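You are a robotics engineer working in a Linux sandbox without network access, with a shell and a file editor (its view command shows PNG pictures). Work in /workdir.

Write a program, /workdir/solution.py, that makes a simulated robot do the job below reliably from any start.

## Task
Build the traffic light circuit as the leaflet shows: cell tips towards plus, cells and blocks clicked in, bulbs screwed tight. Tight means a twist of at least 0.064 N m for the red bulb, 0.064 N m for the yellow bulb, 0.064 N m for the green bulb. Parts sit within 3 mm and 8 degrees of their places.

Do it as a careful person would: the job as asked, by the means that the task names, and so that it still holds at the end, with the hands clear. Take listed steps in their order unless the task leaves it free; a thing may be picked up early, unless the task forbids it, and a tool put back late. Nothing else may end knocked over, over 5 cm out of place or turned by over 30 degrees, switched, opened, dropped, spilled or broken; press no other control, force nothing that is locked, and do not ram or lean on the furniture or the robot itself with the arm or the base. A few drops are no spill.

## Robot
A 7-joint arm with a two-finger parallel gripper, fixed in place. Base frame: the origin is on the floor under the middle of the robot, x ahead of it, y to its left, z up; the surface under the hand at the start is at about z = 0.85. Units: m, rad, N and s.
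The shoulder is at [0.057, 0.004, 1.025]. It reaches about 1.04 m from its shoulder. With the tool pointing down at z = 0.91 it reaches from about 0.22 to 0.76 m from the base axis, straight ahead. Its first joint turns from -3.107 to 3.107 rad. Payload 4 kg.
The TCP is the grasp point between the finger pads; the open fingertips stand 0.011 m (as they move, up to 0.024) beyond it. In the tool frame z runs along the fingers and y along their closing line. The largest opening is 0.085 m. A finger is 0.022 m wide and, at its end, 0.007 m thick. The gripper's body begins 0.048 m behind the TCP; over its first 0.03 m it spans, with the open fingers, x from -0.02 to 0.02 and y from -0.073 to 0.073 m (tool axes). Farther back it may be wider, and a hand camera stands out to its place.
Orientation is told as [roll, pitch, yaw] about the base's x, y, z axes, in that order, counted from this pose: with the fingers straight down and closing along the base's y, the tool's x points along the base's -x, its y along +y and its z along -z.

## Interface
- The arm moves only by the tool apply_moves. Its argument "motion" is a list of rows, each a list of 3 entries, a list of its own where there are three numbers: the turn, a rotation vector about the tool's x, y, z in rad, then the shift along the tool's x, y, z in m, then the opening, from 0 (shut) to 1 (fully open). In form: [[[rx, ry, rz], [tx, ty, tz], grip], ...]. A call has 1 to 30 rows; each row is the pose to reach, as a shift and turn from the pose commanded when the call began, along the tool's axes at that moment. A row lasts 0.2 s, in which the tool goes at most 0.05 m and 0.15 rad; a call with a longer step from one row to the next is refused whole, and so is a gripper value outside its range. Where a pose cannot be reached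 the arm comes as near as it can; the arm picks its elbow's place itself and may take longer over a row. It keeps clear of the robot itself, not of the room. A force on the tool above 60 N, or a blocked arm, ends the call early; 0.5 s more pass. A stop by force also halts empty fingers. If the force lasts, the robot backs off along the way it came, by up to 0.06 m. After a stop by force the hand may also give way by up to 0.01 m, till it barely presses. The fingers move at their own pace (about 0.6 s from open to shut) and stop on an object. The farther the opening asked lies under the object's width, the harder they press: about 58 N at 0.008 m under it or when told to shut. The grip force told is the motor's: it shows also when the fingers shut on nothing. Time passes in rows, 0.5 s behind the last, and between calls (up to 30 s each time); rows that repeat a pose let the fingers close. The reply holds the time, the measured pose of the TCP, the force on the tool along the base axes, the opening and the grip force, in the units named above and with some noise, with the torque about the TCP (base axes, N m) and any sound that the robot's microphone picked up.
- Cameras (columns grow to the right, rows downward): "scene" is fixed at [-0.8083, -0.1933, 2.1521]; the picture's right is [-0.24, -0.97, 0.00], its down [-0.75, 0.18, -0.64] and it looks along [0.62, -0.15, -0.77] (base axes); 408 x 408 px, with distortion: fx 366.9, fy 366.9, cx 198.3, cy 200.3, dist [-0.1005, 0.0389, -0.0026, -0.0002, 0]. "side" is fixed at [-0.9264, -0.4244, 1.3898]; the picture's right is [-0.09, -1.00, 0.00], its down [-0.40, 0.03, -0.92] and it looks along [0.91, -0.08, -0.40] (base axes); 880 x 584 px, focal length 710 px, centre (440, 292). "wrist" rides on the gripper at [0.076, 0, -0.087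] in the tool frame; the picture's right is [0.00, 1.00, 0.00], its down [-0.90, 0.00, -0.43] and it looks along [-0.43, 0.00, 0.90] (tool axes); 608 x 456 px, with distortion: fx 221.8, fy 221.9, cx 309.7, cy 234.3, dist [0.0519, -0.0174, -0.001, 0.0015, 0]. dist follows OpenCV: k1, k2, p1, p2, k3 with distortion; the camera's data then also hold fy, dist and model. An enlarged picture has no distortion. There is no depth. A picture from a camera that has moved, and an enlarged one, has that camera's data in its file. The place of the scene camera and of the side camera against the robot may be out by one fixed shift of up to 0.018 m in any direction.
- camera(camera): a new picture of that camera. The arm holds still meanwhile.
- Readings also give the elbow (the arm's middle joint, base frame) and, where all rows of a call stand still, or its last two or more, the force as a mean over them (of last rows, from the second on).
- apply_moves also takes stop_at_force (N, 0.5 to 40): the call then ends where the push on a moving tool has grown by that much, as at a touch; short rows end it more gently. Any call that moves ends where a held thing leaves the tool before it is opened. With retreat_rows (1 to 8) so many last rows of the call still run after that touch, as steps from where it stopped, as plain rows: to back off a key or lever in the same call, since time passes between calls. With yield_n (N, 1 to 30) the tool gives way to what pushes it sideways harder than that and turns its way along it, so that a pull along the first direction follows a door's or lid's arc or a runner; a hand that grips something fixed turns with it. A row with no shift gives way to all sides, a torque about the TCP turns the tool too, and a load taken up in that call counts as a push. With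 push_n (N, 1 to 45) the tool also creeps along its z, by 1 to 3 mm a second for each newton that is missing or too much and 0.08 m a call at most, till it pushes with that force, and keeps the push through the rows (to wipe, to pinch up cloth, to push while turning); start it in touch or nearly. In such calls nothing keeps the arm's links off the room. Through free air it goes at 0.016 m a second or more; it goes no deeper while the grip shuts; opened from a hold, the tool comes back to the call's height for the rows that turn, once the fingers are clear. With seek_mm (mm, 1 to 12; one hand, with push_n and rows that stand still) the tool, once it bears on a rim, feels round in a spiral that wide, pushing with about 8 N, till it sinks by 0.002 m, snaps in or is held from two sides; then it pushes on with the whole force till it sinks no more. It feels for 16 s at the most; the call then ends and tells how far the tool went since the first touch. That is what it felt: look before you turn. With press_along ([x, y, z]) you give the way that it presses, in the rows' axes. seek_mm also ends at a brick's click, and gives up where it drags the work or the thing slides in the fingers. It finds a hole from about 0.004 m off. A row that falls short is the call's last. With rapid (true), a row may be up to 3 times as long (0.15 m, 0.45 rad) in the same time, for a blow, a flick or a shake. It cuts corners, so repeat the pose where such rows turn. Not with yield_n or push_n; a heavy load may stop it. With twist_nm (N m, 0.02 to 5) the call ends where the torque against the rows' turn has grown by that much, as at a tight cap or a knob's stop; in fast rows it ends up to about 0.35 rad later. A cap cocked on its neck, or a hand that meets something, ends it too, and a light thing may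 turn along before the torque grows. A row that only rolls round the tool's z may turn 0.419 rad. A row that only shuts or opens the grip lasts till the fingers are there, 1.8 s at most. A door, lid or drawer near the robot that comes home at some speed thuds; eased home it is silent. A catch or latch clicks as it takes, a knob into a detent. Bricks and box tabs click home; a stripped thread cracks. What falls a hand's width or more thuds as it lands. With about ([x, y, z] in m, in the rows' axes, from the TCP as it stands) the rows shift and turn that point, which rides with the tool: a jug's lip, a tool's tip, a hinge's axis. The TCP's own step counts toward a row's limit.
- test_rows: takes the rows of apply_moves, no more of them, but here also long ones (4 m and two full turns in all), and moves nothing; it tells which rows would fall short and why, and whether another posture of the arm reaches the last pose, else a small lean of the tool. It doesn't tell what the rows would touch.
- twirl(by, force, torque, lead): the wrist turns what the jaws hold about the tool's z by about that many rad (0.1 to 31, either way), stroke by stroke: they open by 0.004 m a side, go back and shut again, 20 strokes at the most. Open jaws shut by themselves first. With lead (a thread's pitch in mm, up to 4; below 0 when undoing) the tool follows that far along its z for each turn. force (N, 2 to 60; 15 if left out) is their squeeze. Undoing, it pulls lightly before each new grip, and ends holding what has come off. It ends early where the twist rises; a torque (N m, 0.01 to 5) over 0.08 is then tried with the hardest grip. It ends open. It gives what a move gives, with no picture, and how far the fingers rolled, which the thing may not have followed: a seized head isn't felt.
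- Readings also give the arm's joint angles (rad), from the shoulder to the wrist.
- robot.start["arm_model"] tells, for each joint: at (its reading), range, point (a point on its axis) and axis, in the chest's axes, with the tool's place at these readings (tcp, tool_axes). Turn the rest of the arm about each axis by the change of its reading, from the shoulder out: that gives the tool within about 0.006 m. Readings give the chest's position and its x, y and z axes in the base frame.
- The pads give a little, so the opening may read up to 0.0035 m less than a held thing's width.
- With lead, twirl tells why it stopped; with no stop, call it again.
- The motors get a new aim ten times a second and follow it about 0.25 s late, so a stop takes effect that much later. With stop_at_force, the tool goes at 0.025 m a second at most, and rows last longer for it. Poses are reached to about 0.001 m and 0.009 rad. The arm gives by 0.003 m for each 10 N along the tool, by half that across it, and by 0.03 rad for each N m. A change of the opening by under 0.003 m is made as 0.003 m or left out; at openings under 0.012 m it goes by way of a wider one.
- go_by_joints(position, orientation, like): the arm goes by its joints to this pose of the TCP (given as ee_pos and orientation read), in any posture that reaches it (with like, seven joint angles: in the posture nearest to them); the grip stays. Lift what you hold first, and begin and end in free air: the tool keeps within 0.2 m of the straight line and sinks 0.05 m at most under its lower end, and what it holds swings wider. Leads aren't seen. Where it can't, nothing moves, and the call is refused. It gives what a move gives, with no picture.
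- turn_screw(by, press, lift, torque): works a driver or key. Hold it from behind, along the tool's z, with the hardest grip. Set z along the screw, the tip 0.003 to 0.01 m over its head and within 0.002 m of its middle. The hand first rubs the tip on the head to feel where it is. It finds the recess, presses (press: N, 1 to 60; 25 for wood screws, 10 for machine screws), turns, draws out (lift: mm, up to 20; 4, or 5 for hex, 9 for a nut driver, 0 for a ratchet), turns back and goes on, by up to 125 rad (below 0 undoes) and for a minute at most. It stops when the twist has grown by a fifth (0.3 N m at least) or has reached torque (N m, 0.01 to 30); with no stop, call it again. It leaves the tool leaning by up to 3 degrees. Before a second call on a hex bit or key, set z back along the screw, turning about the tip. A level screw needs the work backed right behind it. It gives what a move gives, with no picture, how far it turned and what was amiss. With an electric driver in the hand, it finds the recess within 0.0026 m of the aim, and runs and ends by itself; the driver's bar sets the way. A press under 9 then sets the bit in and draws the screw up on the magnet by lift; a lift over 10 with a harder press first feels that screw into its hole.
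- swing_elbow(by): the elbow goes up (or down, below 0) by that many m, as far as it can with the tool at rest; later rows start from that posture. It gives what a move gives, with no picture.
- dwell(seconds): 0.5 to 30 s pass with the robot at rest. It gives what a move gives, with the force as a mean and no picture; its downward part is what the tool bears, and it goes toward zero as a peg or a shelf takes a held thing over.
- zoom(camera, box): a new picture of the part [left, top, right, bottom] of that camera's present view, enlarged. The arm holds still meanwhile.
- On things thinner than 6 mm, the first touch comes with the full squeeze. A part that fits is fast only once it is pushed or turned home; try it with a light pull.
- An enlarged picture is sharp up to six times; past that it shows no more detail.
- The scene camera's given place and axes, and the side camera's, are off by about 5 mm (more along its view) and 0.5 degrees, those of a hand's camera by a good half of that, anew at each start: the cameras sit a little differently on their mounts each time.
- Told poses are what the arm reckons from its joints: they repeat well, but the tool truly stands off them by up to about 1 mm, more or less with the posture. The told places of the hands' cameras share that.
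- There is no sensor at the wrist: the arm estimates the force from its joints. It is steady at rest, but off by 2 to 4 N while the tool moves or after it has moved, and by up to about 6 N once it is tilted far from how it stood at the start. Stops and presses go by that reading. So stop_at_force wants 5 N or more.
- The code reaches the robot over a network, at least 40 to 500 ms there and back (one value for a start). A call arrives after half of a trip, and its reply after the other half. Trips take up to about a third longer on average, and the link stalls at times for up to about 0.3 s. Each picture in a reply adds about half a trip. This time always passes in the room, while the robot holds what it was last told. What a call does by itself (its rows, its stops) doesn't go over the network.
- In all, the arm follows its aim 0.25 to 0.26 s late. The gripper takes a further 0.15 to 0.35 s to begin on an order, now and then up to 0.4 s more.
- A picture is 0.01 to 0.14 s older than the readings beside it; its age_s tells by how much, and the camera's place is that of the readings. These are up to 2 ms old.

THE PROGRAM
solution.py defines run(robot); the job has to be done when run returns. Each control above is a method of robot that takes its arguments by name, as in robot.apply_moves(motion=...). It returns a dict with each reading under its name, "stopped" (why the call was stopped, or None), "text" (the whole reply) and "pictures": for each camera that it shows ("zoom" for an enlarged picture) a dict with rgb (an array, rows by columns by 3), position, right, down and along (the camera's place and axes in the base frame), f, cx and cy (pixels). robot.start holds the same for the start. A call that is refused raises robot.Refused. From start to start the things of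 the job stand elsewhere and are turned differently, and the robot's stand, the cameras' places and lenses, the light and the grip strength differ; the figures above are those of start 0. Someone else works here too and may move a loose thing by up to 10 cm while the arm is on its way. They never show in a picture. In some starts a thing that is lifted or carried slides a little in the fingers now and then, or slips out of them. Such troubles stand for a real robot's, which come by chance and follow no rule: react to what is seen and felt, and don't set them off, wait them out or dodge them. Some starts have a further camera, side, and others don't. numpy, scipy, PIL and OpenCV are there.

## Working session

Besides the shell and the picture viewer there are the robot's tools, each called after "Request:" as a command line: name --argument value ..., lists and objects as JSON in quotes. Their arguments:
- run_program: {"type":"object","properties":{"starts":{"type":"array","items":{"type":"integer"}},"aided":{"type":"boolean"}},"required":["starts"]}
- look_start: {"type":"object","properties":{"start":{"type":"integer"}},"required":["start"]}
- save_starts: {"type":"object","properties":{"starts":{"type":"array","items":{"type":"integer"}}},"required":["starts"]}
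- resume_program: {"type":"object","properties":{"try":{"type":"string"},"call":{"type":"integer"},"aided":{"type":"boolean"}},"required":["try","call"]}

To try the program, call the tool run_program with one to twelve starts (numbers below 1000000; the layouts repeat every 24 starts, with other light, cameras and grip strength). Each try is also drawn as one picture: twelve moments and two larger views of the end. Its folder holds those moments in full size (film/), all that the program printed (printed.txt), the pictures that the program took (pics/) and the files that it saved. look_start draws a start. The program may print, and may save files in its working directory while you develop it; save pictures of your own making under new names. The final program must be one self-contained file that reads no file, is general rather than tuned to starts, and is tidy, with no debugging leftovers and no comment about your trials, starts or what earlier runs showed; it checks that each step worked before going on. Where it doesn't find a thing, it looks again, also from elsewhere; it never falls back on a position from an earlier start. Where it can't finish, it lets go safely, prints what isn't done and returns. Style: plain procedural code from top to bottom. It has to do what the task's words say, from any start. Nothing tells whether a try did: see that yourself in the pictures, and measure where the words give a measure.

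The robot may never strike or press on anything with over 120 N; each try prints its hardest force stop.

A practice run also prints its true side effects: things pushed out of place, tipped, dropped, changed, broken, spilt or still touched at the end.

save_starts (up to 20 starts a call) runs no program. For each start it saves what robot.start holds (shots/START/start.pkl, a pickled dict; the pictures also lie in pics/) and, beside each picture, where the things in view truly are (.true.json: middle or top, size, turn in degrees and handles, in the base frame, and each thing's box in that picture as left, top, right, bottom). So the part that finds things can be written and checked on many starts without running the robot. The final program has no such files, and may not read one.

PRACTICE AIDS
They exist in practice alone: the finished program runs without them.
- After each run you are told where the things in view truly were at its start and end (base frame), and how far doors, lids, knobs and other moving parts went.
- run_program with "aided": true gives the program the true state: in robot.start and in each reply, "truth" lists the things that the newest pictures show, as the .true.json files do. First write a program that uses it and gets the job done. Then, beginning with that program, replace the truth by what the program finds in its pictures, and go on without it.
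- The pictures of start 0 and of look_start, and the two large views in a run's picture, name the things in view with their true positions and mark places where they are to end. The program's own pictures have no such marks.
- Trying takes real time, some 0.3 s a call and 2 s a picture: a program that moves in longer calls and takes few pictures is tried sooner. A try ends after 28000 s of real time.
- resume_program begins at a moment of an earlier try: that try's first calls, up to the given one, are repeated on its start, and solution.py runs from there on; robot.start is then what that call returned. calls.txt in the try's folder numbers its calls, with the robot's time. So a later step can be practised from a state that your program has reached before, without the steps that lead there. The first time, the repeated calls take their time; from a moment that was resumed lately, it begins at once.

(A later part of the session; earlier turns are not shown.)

```bash
cd /workdir; ls runs/018_start0 | head -80; wc runs/018_start0/log.txt; wc src/*
```

```text
calls.txt
d001_look.jpg
d001_look_0.pkl
d001_look_1.pkl
d001_look_2.pkl
d002_reach.jpg
d002_reach_0.pkl
d003_hand.jpg
d003_hand_0.pkl
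d004_hand.jpg
d004_hand_0.pkl
d005_hand.jpg
d005_hand_0.pkl
d006_insp.jpg
d006_insp_0.pkl
d006_insp_1.pkl
d006_insp_2.pkl
d007_look.jpg
d007_look_0.pkl
d007_look_1.pkl
d007_look_2.pkl
d008_reach.jpg
d008_reach_0.pkl
d009_hand.jpg
d009_hand_0.pkl
d010_hand.jpg
d010_hand_0.pkl
d011_hand.jpg
d011_hand_0.pkl
d012_insp.jpg
d012_insp_0.pkl
d012_insp_1.pkl
d012_insp_2.pkl
d013_look.jpg
d013_look_0.pkl
d013_look_1.pkl
d013_look_2.pkl
d014_reach.jpg
d014_reach_0.pkl
d015_hand.jpg
d015_hand_0.pkl
d016_hand.jpg
d016_hand_0.pkl
d017_hand.jpg
d017_hand_0.pkl
d018_insp.jpg
d018_insp_0.pkl
d018_insp_1.pkl
d018_insp_2.pkl
d019_look.jpg
d019_look_0.pkl
d019_look_1.pkl
d019_look_2.pkl
d020_reach.jpg
d020_reach_0.pkl
d021_hand.jpg
d021_hand_0.pkl
d022_hand.jpg
d022_hand_0.pkl
d023_hand.jpg
d023_hand_0.pkl
d024_insp.jpg
d024_insp_0.pkl
d024_insp_1.pkl
d024_insp_2.pkl
d025_look.jpg
d025_look_0.pkl
d025_look_1.pkl
d025_look_2.pkl
d026_reach_for_bad.jpg
d026_reach_for_bad_0.pkl
d027_look.jpg
d027_look_0.pkl
d027_look_1.pkl
d027_look_2.pkl
d028_reach.jpg
d028_reach_0.pkl
d029_hand.jpg
d029_hand_0.pkl
d030_hand.jpg
  719 11850 62817 runs/018_start0/log.txt
   97   284  2279 src/10_base.py
  135   737  5941 src/20_arm.py
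   88   517  4081 src/30_pictures.py
   37   246  1839 src/35_colours.py
  168  1202  8460 src/40_boards.py
   77   551  4344 src/45_trays.py
  250  1721 13712 src/50_parts.py
  100   573  4998 src/60_room.py
  107   762  5619 src/65_space.py
  128   966  7017 src/70_plan.py
  215  1355 10316 src/80_look.py
  241  1266 10380 src/90_work.py
 1643 10180 78986 total
```

```bash
cd /workdir; cat src/90_work.py
```

```text
# ---------------------------------------------------------------- taking and putting

TOUCH = 8
NUDGES = np.array([(0, 0, 0), (0, 0, 0), (1.5, 0, 0), (-1.5, 0, 0), (0, 1.5, 0), (0, -1.5, 0)]) * MM


def back_off(job):
    move(job, within_reach(job.arm, shifted(job.tool, way_out(job.tool) * HOVER)), 0.02)


def reach_for(job, part, tool, width):
    """Brings the open fingers down round the part, after a last look that it is still there."""
    set_opening(job, width + SPARE_GAP)
    chart_room(job)
    travel(job, shifted(tool, way_out(tool) * HOVER))
    view = close_picture(job, part.pose[0], 0.04)
    seen, share = fit_edges(job, [view], part.kind, part.pose, (MM, 3 * MM, MM, 0.02, 0.02, 0.02), tool[1])
    if share < 0.25:
        raise Trouble("it no longer lies as it did")
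    shift = tool[1][:, 1] * ((seen[0] - part.pose[0]) @ tool[1][:, 1])
    part.pose, tool = shifted(part.pose, shift), shifted(tool, shift)
    close = shifted(tool, way_out(tool) * 0.7 * HOVER)
    follow(job, between(job.tool, close, 5 * MM) + between(close, tool, 4 * MM), stop_at_force=TOUCH)
    if apart(job.tool, tool)[0] > 4 * MM:
        back_off(job)
        raise Trouble("the fingers met something on the way down")


def squared(kind, hold):
    """A part's pose in the tool frame, turned to lie flat against the pads."""
    closing = hold[1][1]
    across = is_round(kind) and abs(closing[2]) < 0.7
    flat = unit(closing * ((1, 1, 0) if across else np.abs(closing) == np.abs(closing).max()))
    hold = hold[0], turn_onto(hold[1] @ flat, Y) @ hold[1]
    return rolled_towards(hold, Y) if across else hold


def take(job, part):
    chart_room(job, part)
    plan = choose_grip(job, part)
    if plan.spot.use == "stand":
        chart_room(job)
        refit(plan.spot.base, look_at(job, pose_of(plan.spot)[0], 0.1, 2))
    reach_for(job, part, plan.tool, plan.width)
    job.taken_at = job.tool
    set_opening(job, plan.width - 3.5 * MM if part.kind.family == "bulb" else 0)
    if job.reply["grip_force"] < 5 or abs(job.gap - plan.width) > 4.5 * MM:
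        set_opening(job, plan.width + SPARE_GAP)
        back_off(job)
        raise Trouble("the fingers did not close on it")
    job.held, job.spots = part, plan.spots
    job.hold = squared(part.kind, chain(invert(job.taken_at), part.pose))
    move(job, within_reach(job.arm, shifted(job.tool, Z * HOVER)), 0.012)


def release(job):
    job.held.pose, job.held = chain(job.tool, job.hold), None
    set_opening(job, job.gap + SPARE_GAP)
    back_off(job)


def press(job, slack):
    """Pushes down step by step till it clicks, then takes the load off; slack is how far the arm is sprung."""
    top = job.tool[0][2]
    for _ in range(12):
        clicked = "snap" in job.sounds
        if job.reply["wrist_force"][2] > 47 or not move(job, shifted(job.tool, -Z * 3 * MM)):
            break
        slack += 3 * MM
        if clicked:
            break
    move(job, shifted(job.tool, Z * max(slack - (top - job.tool[0][2]), 0)), 5 * MM)
    return "snap" in job.sounds


def lower_into(job, spot, nudge):
    """From above a spot, lines the held part up by eye and lowers it till it touches; tells how far it stays up."""
    lift = Z * 3 * MM * (spot.use == "fit" and job.held.kind.family == "bulb")
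    for rise in (HOVER, HOVER / 2):
        before = job.hold
        travel(job, shifted(chain(pose_of(spot), invert(job.hold)), lift + Z * rise)) if rise == HOVER else \
            move(job, shifted(chain(pose_of(spot), invert(job.hold)), lift + Z * rise), 0.012)
        view = look_at_hand(job)
        if max(np.array(apart(before, job.hold)) / (3 * MM, 7 * DEG)) > 1:
            raise Trouble("it has slid in the fingers")
        refit(spot.base, [view])
    goal = shifted(chain(pose_of(spot), invert(job.hold)), lift + spot.base.pose[1] @ nudge)
    close = shifted(goal, Z * 0.4 * HOVER)
    job.sounds = ""
    follow(job, between(job.tool, close, 3 * MM) + between(close, goal, 3 * MM), stop_at_force=TOUCH)
    return job.tool[0][2] - goal[0][2]


def put(job, part):
    """Puts the held part into the board or, if it is not held the right way for that, onto a tray."""
    look_at_hand(job)
    chart_room(job, part)
    spot = choose_spot(job, part, job.spots)
    for nudge in NUDGES:
        left = lower_into(job, spot, nudge)
        if left < (14 if part.kind is CELL and spot.use == "fit" else 6.5) * MM:
            break
        move(job, shifted(job.tool, Z * 0.02), 0.01)
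    else:
        spot.choice.value += 5
        raise Trouble(f"it does not go into the {spot.base.name}")
    if spot.use == "fit" and part.kind.family != "bulb":
        part.fast = press(job, 0 if job.reply["stopped"] else left)
    release(job)
    part.seen_in = False


def upright_over(job, point, yaws):
    """The tool pointing straight down at a point, at the yaw of these that suits the wrist best."""
    return max(((point, turn(Z * yaw) @ DOWN) for yaw in yaws), key=lambda pose: -abs(posture(job.arm, pose)[0][6]))


def press_home(job, part):
    """Presses a part into its seat with the fingertips, set on its body either side of the middle."""
    gap = 22 * MM
    top = part.pose[0] + Z * ((13 if part.kind is CELL else 10) * MM + fingertip(gap))
    tool = upright_over(job, top, yaw_of(job.board.pose) + (part.kind is CELL) * np.pi / 2 + np.array([0, np.pi]))
    set_opening(job, gap)
    travel(job, shifted(tool, Z * HOVER))
    job.sounds, goal = "", shifted(tool, -Z * 2 * MM)
    move(job, goal, 3 * MM, stop_at_force=TOUCH)
    clicked = press(job, 0 if job.reply["stopped"] else job.tool[0][2] - goal[0][2])
    part.fast = clicked or over_seat(job, part) < 1.5 * MM
    back_off(job)


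def twist_felt(job):
    """Gives the bulb between the fingers a small turn, and tells the twist with which it resists."""
    set_opening(job, 24 * MM)
    move(job, (job.tool[0], job.tool[1] @ turn(Z * 0.15)))
    loaded = keep(job, job.robot.dwell(seconds=0.6))["wrist_torque"][2]
    set_opening(job, 36 * MM)
    return loaded - keep(job, job.robot.dwell(seconds=0.6))["wrist_torque"][2]


def screw_in(job, part):
    """Turns a bulb that stands in its holder till it is tight."""
    part.pose = shifted(chain(job.board.pose, part.slot), Z * 4 * MM)
    tool = upright_over(job, part.pose[0] + Z * (fingertip(27 * MM) - 8 * MM), [polar(job.arm, part.pose[0])[0] + np.pi])
    set_opening(job, 38 * MM)
    travel(job, shifted(tool, Z * HOVER))
    refit(job.board, [enlarged_picture(job, HAND_BOX)])
    tool = np.r_[place(job.board.pose, part.slot[0])[:2], tool[0][2]], tool[1]
    if move(job, tool, 4 * MM, stop_at_force=TOUCH):
        keep(job, job.robot.twirl(by=19, force=15, torque=0.08, lead=2))
        part.fast = any(twist_felt(job) > 0.12 for _ in range(3))
    back_off(job)


# ---------------------------------------------------------------- the job

def parts_in_order():
    """The parts in the leaflet's order, each with its seat in the board's frame."""
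    seats = [(CELL, (x, CELL_ROW, 16)) for x in (-28, 28)] + [(FUSE, (COLUMNS["blue"], HOLDER_ROW, 10))]
    for kinds, row, height in ((HOLDERS, HOLDER_ROW, 10), (BULBS, HOLDER_ROW, 50.6), (BUTTONS, BUTTON_ROW, 10)):
        seats += [(kind, (COLUMNS[kind.colour], row, height)) for kind in kinds]
    return [Record(kind=kind, slot=(np.array(seat) * MM, LYING if kind is CELL else np.eye(3)), pose=None, leads=[],
                   fast=False, seen_in=False, searched=False, troubles=0) for kind, seat in seats]


def open_job(robot):
    job = Record(robot=robot, arm=read_arm(robot.start), sounds="", opening=FULL_GAP, mounts=[], mount_error=ORIGIN,
                 parts=parts_in_order(), trays=[], far_views=[], surveyed=[], clutter=None, room=None,
                 held=None, surveys=0, stale=True)
    job.lens = make_view(job, keep(job, robot.start)["pictures"]["wrist"])
    return job


def next_step(job, part):
    """Does the next thing that brings the part nearer to being fast in its seat."""
    if job.stale:
        survey(job)
        job.stale = False
    if job.held:
        put(job, job.held)
        return
    if over_seat(job, part) is not None:
        inspect(job, [part], part.pose[0], 0.09)
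    if not part.seen_in:
        locate(job, part)
        take(job, part)
    elif not part.fast:
        (screw_in if part.kind.family == "bulb" else press_home)(job, part)
        part.seen_in = False


def note_loss(job):
    """If the fingers have lost their part, it is looked for under the hand next."""
    if job.held and (job.gap < 0.015 or job.reply["grip_force"] < 4):
        under = place(job.tool, job.hold[0])
        job.held.pose, job.held = (np.r_[under[:2], ground(job, under[None]) + 12 * MM], LYING), None


def put_back(job):
    """Sets a held part down where it was taken."""
    note_loss(job)
    if job.held:
        travel(job, within_reach(job.arm, shifted(job.taken_at, Z * HOVER)))
        move(job, job.taken_at, 3 * MM, stop_at_force=TOUCH)
        release(job)


def fit_part(job, part):
    """Works on one part till it is fast in its seat and seen there, or has given too much trouble."""
    for _ in range(30):
        if (part.fast and part.seen_in) or part.troubles > 11:
            break
        try:
            next_step(job, part)
        except (Trouble, job.robot.Refused) as trouble:
            print(f"{part.kind.name}: {trouble}")
            part.troubles += 1
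            job.stale = job.stale or isinstance(trouble, Moved)
            note_loss(job)
            if part.troubles % 4 == 0:
                put_back(job)
    put_back(job)


def run(robot):
    job = open_job(robot)
    try:
        find_board(job)
        for _ in range(2):
            for part in job.parts:
                if part.kind.family != "bulb" or job.parts[job.parts.index(part) - 3].fast:
                    fit_part(job, part)
            inspect(job, [part for part in job.parts if part.fast], job.board.pose[0], 0.12)
            if all(part.fast for part in job.parts):
                break
    except (Trouble, robot.Refused) as trouble:
        print(f"Stopped: {trouble}")
        put_back(job)
    move(job, within_reach(job.arm, shifted(job.tool, Z * max(1.2 - job.tool[0][2], 0))))
    missing = [part.kind.name for part in job.parts if not part.fast]
    print("Not done: " + ", ".join(missing) if missing else "The circuit is built.")
```

```bash
cd /workdir; cat src/80_look.py; cat dev_run.py
```

```text
# ---------------------------------------------------------------- looking round

FAR_BOX, HAND_BOX = (152, 40, 456, 268), (158, 100, 462, 328)


class Moved(Trouble):
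    """The room is no longer as it was surveyed."""


def stations(job, point, count):
    """Tool poses from which the camera has a clear view of the point, from sides far apart."""
    angle, radius = polar(job.arm, point)
    options, chosen = [], []
    for way in np.arange(0, 360, 45) * DEG:
        out = np.clip(min(radius, 0.64) + 0.11 * np.cos(way), 0.2, 0.68)
        side = 0.11 * np.sin(way) / out
        for height in (1.15, 1.22, 1.33):
            pose = lookout(job, angle + side, out, height, np.arctan2(radius * np.cos(side) - out, height - point[2]) + 12 * DEG)
            if posture(job.arm, pose)[1] > 0.1 and margins_kept(job, stack([pose]), hand_points(job.gap), 0.025)[0] == len(MARGINS):
                eye = place(pose, job.mount[0])
                hidden = margins_kept(job, stack([ORIGIN]), np.linspace(point, eye, 60)[4:], 0)[0] < 3
                options.append((pose, eye, 0.15 * hidden + 0.4 * height + 0.1 * length(pose[0] - job.tool[0])))
                break
    while options and len(chosen) < count:
        worth = [min([0.18] + [length(eye - other[1]) for other in chosen]) - flaw for _, eye, flaw in options]
        chosen.append(options.pop(np.argmax(worth)))
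    return [pose for pose, _, _ in chosen]


def look_at(job, point, radius, count=3):
    views = []
    for pose in stations(job, point, count):
        travel(job, pose)
        views.append(close_picture(job, point, radius))
    if not views:
        raise Trouble("the camera cannot get near")
    return views


def refit(base, views):
    """Updates the pose of the board or a tray, where the pictures show enough of it."""
    pose, matched, looked = fit_flat(base, views, (3 * MM, 2 * MM, 1.2 * MM))
    if looked > 40 and matched < 0.25 * looked:
        raise Moved(f"the {base.name} is not where it was")
    if matched > 25:
        base.pose = pose


def find_board(job):
    """Looks round for the circuit board, then measures it and the wrist camera from near by."""
    ahead, views = polar(job.arm, job.tool[0])[0], []
    unwind(job)
    for turns in ((0, 45, -45), (-90, 90), (22, -22)):
        for angle in turns:
            travel(job, lookout(job, ahead + angle * DEG, 0.36, 1.33))
            views.append(wide_picture(job))
        job.board = spot_board(job, views, np.arange(0, 360, 3) * DEG)
        if job.board.score < 0.15:
            continue
        (angle, radius), near = polar(job.arm, job.board.pose[0]), []
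        for side, out, height, lean, twist in ((0, -0.06, 1.33, 20, 0), (0, -0.04, 1.14, 20, 0), (0.2, -0.04, 1.14, 0, 2.0),
                                               (0, 0.12, 1.14, -10, 0), (-0.2, -0.04, 1.14, 0, -2.0)):
            pose = lookout(job, angle + side, radius + out, height, lean * DEG, twist)
            if posture(job.arm, pose)[1] > 0:
                travel(job, pose)
                near.append(close_picture(job, job.board.pose[0], 0.11))
        if near and calibrate(job, near) > 0.4:
            job.balance = white_balance(near, job.board)
            return
        job.mount_error = ORIGIN
    raise Trouble("the circuit board was not found")


def survey(job):
    """Pictures the whole work place from high up, and finds the board, the trays, the loose parts and the clutter."""
    job.surveys += 1
    middle, job.far_views, sharp = polar(job.arm, job.board.pose[0])[0] + (job.surveys % 3 - 1) * 9 * DEG, [], []
    for radius, step in ((0.25, 30), (0.42, -26), (0.6, 22)):
        for k in range(-2, 3):
            travel(job, lookout(job, middle + k * step * DEG, radius, 1.33, 15 * DEG))
            job.far_views.append(wide_picture(job))
            sharp.append(enlarged_picture(job, FAR_BOX))
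    if job.surveys > 1:
        rough = spot_board(job, job.far_views, yaw_of(job.board.pose) + np.arange(-60, 61, 2) * DEG)
        fits = [fit_flat(board, sharp, (6 * MM, 4 * MM, 3 * MM, 2 * MM)) for board in (job.board, rough)]
        job.board.pose = max(fits, key=lambda fit: fit[1])[0]
    trays = spot_trays(job, sharp)
    if not (trays or job.trays):
        raise Moved("the trays were not found")
    for old, new in zip(job.trays, trays or []):
        old.pose = new.pose
    job.trays = job.trays or trays
    find_parts(job, sharp)
    job.surveyed, job.clutter = known_shapes(job), None
    chart_room(job)


def body_colour(kind):
    return kind.pieces[0].colour


def look_alikes(kind):
    return [other for other in KINDS if body_colour(other) == body_colour(kind)]


def is_taken(job, point, kind):
    """Whether a part of this body colour is already fast at the point."""
    return any(part.fast and body_colour(part.kind) == body_colour(kind) and length((part.pose[0] - point)[:2]) < 0.03
               for part in job.parts)


def find_parts(job, views):
    """Gives each loose part the pose of its best match in the pictures, if any, and the patches that it may be."""
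    for part in job.parts:
        part.pose = chain(job.board.pose, part.slot) if part.fast else None
    loose = [part for part in job.parts if not part.fast and part is not job.held]
    for colour in sorted({body_colour(part.kind) for part in loose}):
        mine = [part for part in loose if body_colour(part.kind) == colour]
        leads = [point for point in patches(job, views, colour) if not is_taken(job, point, mine[0].kind)][:7]
        matches = [identify(job, views, look_alikes(mine[0].kind), point) for point in leads]
        matches = [match for match in matches if match and match.share > 0.46 and match.value > 240]
        for part in mine:
            part.leads = leads
            best = max((match for match in matches if match.kind is part.kind), key=lambda match: match.value, default=None)
            if best:
                part.pose = best.pose
                matches = [match for match in matches if length(match.pose[0] - best.pose[0]) > 0.018]


def settled(job, views, kind, pose):
    """The pose, set upright and at its known height if the part stands in a tray's hole."""
    for spot in holes_for(job, kind):
        if length(pose[0] - pose_of(spot)[0]) < 7 * MM and pose[1][2, 2] > np.cos(20 * DEG):
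            upright = np.r_[pose[0][:2], pose_of(spot)[0][2]], turn_onto(pose[1][:, 2], Z) @ pose[1]
            return fit_edges(job, views, kind, upright, (0.01, 0.01, 0, 0, 0, 0.3))[0]
    return pose


def look_for(job, part, point):
    """Looks closely at a point; True if the part is there. Another part found there is noted, too."""
    chart_room(job, part)
    views = look_at(job, point, 0.045)
    match = identify(job, views, look_alikes(part.kind), point)
    if not match or match.share < 0.5 or match.value < 240 or is_taken(job, match.pose[0], part.kind):
        return False
    owner = part if match.kind is part.kind else next(other for other in job.parts if other.kind is match.kind)
    if owner.fast:
        return False
    for other in job.parts:
        if not other.fast and other.pose is not None and length(other.pose[0] - match.pose[0]) < 0.015:
            other.pose = owner.pose
    owner.pose = settled(job, views, match.kind, match.pose)
    column, row = np.rint(map_cells(match.pose[0])).astype(int)
    if job.clutter[row - 14:row + 15, column - 14:column + 15].max() > TABLE + MM:
        job.surveyed, job.clutter = job.surveyed + shapes_of(match.kind, match.pose), None
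    return owner is part


def locate(job, part):
    """Measures a loose part where it was last seen, or else wherever the survey showed its colour."""
    if part.pose is not None and look_for(job, part, part.pose[0]):
        return
    if part.pose is None or part.searched:
        part.pose = None
        for point in part.leads[:5]:
            if not is_taken(job, point, part.kind) and look_for(job, part, point):
                return
    part.pose, part.searched = None, True
    raise Moved("it is not where it was looked for")


def over_seat(job, part):
    """How far the part stands above its seat in the board, or None if it is not in line with that."""
    if part.pose is None:
        return None
    seat = chain(job.board.pose, part.slot)
    offset, fits = part.pose[0] - seat[0], np.einsum("ij,ij->j", seat[1], part.pose[1])
    square = fits[2] > np.cos(20 * DEG) and (is_round(part.kind) or abs(fits[0]) > np.cos(10 * DEG))
    return offset[2] if square and length(offset[:2]) < 5 * MM and abs(offset[2]) < 14 * MM else None


def inspect(job, parts, point, radius):
    """Measures the board, and the parts that should be in it; those that are not there count as loose again."""
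    chart_room(job)
    views = look_at(job, point, radius)
    refit(job.board, views)
    for part in parts:
        seat = chain(job.board.pose, part.slot)
        fits = [fit_edges(job, views, part.kind, shifted(seat, Z * rise * MM)) for rise in (0, 4, 8)]
        part.pose, share = max(fits, key=lambda fit: fit[1])
        part.seen_in = share > 0.35 and over_seat(job, part) is not None
        part.fast = part.fast and part.seen_in


def look_at_hand(job):
    """Measures how the held part sits in the fingers; returns the picture."""
    if job.gap < 0.015 or job.reply["grip_force"] < 4:
        raise Trouble("it has slipped out of the fingers")
    kind, view = job.held.kind, enlarged_picture(job, HAND_BOX)
    guess, axes = chain(view.tool, job.hold), view.tool[1]
    wobble = 0.06 if kind.family == "bulb" else 0.005
    spread = 3 * MM, MM, 3 * MM, wobble, 0.1, wobble
    pose, share = fit_edges(job, [view], kind, guess, spread, axes)
    if share < 0.55:
        slides = grid(np.arange(-12, 13, 3) * MM, [0], np.arange(-6, 16, 3) * MM, [0], np.arange(-45, 46, 9) * DEG, [0])
        poses = stack([nudged(guess, slide, axes) for slide in slides])
        best = np.argsort(-likeness(job, [view], kind, guess[0])(*poses))[:4]
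        fits = [fit_edges(job, [view], kind, select(poses, k), spread, axes) for k in best]
        pose, share = max([(pose, share + 0.08)] + fits, key=lambda fit: fit[1])
    if share < 0.3:
        raise Trouble("the camera does not show how it sits in the fingers")
    job.hold = chain(invert(view.tool), pose)
    return view


"dev wrapper: logs and saves pictures"
import sys,os,time,pickle,traceback; sys.path.insert(0,'/workdir')
import numpy as np, cv2
import main as m, devlib
N=[0]; J=[None]
def desc(tool):
    t=np.degrees(np.arccos(min(1,-tool[1][2,2]))); return '%+.0f/%.0f'%(t*(1 if tool[1][2,0]>=0 else -1),np.degrees(np.arcsin(abs(tool[1][2,1]))))
def log(*a):
    j=J[0]; print('%6.1f'%(j.reply.get('clock',0) if j else 0),*a,flush=True)
def wrap(name,after=None,before=None):
    f=getattr(m,name)
    def g(*a,**k):
        b=before(*a,**k) if before else None
        try: r=f(*a,**k)
        except m.Trouble:
            if after and name in('look_at_hand','reach_for'): dump(name+'_bad')
            raise
        if after: after(r,b,*a,**k)
        return r
    setattr(m,name,g)
VIEWS=[]
def dump(tag,n=1,kind=None,pose=None):
    j=J[0]; N[0]+=1; ims=[]
    for i,v in enumerate(VIEWS[-n:]):
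        devlib.save('d%03d_%s_%d'%(N[0],tag,i),v,kind=kind and kind.name,fit=pose,hold=getattr(j,'hold',None),balance=getattr(j,'balance',None),bases=[b.pose for b in(j.board,*j.trays)])
        ims.append(devlib.overlay(j,v,kind,pose) if kind else v.rgb)
    cv2.imwrite('d%03d_%s.jpg'%(N[0],tag),np.hstack(ims)[...,::-1]); return 'd%03d'%N[0]
def mm(v): return np.round(np.array(v)*1000,1).tolist()
def versus(kind,pose):
    T=[t for t in TRUTH.values() if t['name'].replace('bulb holder','holder') in kind.name or t['name']==kind.name]
    if not T: return ''
    c=devlib.true_centre(kind,pose); t=min(T,key=lambda t:np.linalg.norm(c-t['centre']))
    return 'err%s tt%s'%(np.round((c-t['centre'])*1000).astype(int).tolist(),t['tilt'])
TRUTH={}
def a_view(r,b,job,pic):
    J[0]=job; VIEWS.append(r); del VIEWS[:-32]
class Spy:
    def __init__(s,r): s.r=r
    def __getattr__(s,n):
        f=getattr(s.r,n)
        if n not in('zoom','camera'): return f
        def g(**k):
            reply=f(**k)
            if reply.get('truth'): TRUTH.clear(); TRUTH.update(enumerate(reply['truth']))
            return reply
        return g
wrap('make_view',a_view)
SH=[None]
def a_fit(r,b,*a,**k): SH[0]=(r[1],a[2],r[0])
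wrap('fit_edges',a_fit)
LASTID=[None]
wrap('identify',lambda r,b,*a:LASTID.__setitem__(0,r))
wrap('calibrate',lambda r,b,job,v:log('calibrate %.2f'%r,'score %.2f'%job.board.score,mm(job.board.pose[0]),mm(job.mount_error[0]),np.round(m.turn_of(job.mount_error[1])/m.DEG,2)))
def a_survey(r,b,job):
    log('survey',[mm(t.pose[0][:2]) for t in job.trays],'missing',[p.kind.name for p in job.parts if p.pose is None])
    cv2.imwrite('map%d.jpg'%job.surveys,devlib.show_heights(job,job.room[1],half=(0.65,0.36))[...,::-1])
    os.makedirs('sv%d'%job.surveys,exist_ok=True)
    for i,v in enumerate(VIEWS[-30:]): devlib.save('sv%d/%02d'%(job.surveys,i),v,balance=job.balance,bases=[b.pose for b in(job.board,*job.trays)])
wrap('survey',a_survey)
def a_look_for(r,b,job,part,point):
    f=LASTID[0]
    log('look_for',part.kind.name,r,f and '%s sh%.2f v%.0f tilt%.0f r%.2f'%(f.kind.name if f.kind is not part.kind else '',f.share,f.value,np.degrees(np.arccos(f.pose[1][2,2])),m.polar(job.arm,f.pose[0])[1]),f and mm(f.pose[0]-point),versus(part.kind,part.pose) if r else '',dump('look',3,f and f.kind,f and f.pose))
wrap('look_for',a_look_for)
wrap('choose_grip',lambda r,b,job,part:log('  grip %.1f w%.0f %s m%d > %s'%(r.price,r.width*1000,desc(r.tool),m.margins_kept(job,m.stack([r.tool]),m.hand_points(r.width+m.SPARE_GAP),0.0014)[0],r.spot.use)))
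wrap('choose_spot',lambda r,b,job,part,s:log('  spot',r.use,desc(m.chain(m.pose_of(r),m.invert(job.hold)))))
wrap('reach_for',lambda r,b,job,part,tool,w:log('  reached sh%.2f'%SH[0][0],mm(job.tool[0]-tool[0]),job.reply['stopped'] or '',dump('reach',1,part.kind,SH[0][2])))
wrap('take',lambda r,b,job,part:log('  took gap %.1f %.0fN'%(job.gap*1000,job.reply['grip_force']),job.reply['stopped'] or '','q3 %.2f'%job.reply['joint angles'][2]))
def a_hand(r,b,job):
    k=job.held.kind; p=m.chain(r.tool,job.hold)
    log('  hand sh%.2f'%SH[0][0],mm(job.hold[0]-b[0]),np.round(m.turn_of(job.hold[1]@b[1].T)/m.DEG,1).tolist(),versus(k,p),dump('hand',1,k,p))
wrap('look_at_hand',a_hand,lambda job:job.hold)
FF=[None]
wrap('fit_flat',lambda r,b,*a:FF.__setitem__(0,r))
wrap('refit',lambda r,b,base,v:log('    refit',base.name[:5],'%d/%d'%FF[0][1:],mm((FF[0][0][0]-b[0])[:2]),'%.2f'%np.degrees(m.wrap(m.yaw_of(FF[0][0])-m.yaw_of(b)))),lambda base,v:base.pose)
wrap('lower_into',lambda r,b,job,s,n:log('  lowered left %.1f'%(r*1000),np.round(job.reply['wrist_force']).tolist(),(job.reply['stopped'] or '')[:30],job.sounds))
FM=[0]
def a_keep(r,b,job,reply):
    FM[0]=max(FM[0],reply['wrist_force'][2])
    if reply.get('heard') and reply['heard']!='snap': log('    HEARD',reply['heard'])
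    if 'out of reach' in reply['text']: log('    SHORT',reply['text'].split('out of reach')[1][33:120].split('\n')[0],np.round(reply['joint angles'],1).tolist())
    if 'fingers rolled' in reply: log('  twirl',reply['fingers rolled'],reply['stopped'],mm(job.tool[0])[2])
wrap('keep',a_keep)
wrap('press',lambda r,b,job,s:log('  pressed',r,'sank %.1f'%((b-job.tool[0][2])*1000),'max %.0f now %.0f'%(FM[0],job.reply['wrist_force'][2])),lambda job,s:(FM.__setitem__(0,0),job.tool[0][2])[1])
wrap('twist_felt',lambda r,b,job:log('  twist %.2f'%r))
wrap('unwind',lambda r,b,job:log('  UNWIND from',np.round(b,2).tolist(),'to',np.round(job.reply['joint angles'],2).tolist()),lambda job:job.reply['joint angles'])
def a_inspect(r,b,job,parts,point,radius):
    for p in parts:
        seat=m.chain(job.board.pose,p.slot)
        log('inspect',p.kind.name,'in' if p.seen_in else 'NOT IN','fast' if p.fast else '',mm(p.pose[0]-seat[0]),'%.0fdeg'%np.degrees(np.arccos(min(1,p.pose[1][:,2]@seat[1][:,2]))),'sh%.2f'%m.fit_edges(job,VIEWS[-3:],p.kind,p.pose)[1],dump('insp',3,p.kind,p.pose) if len(parts)==1 else '')
    if len(parts)>1: dump('final',3)
wrap('inspect',a_inspect)
def run(robot):
    t=time.process_time()
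    m.run(Spy(robot)); log('cpu %.0f'%(time.process_time()-t))
```

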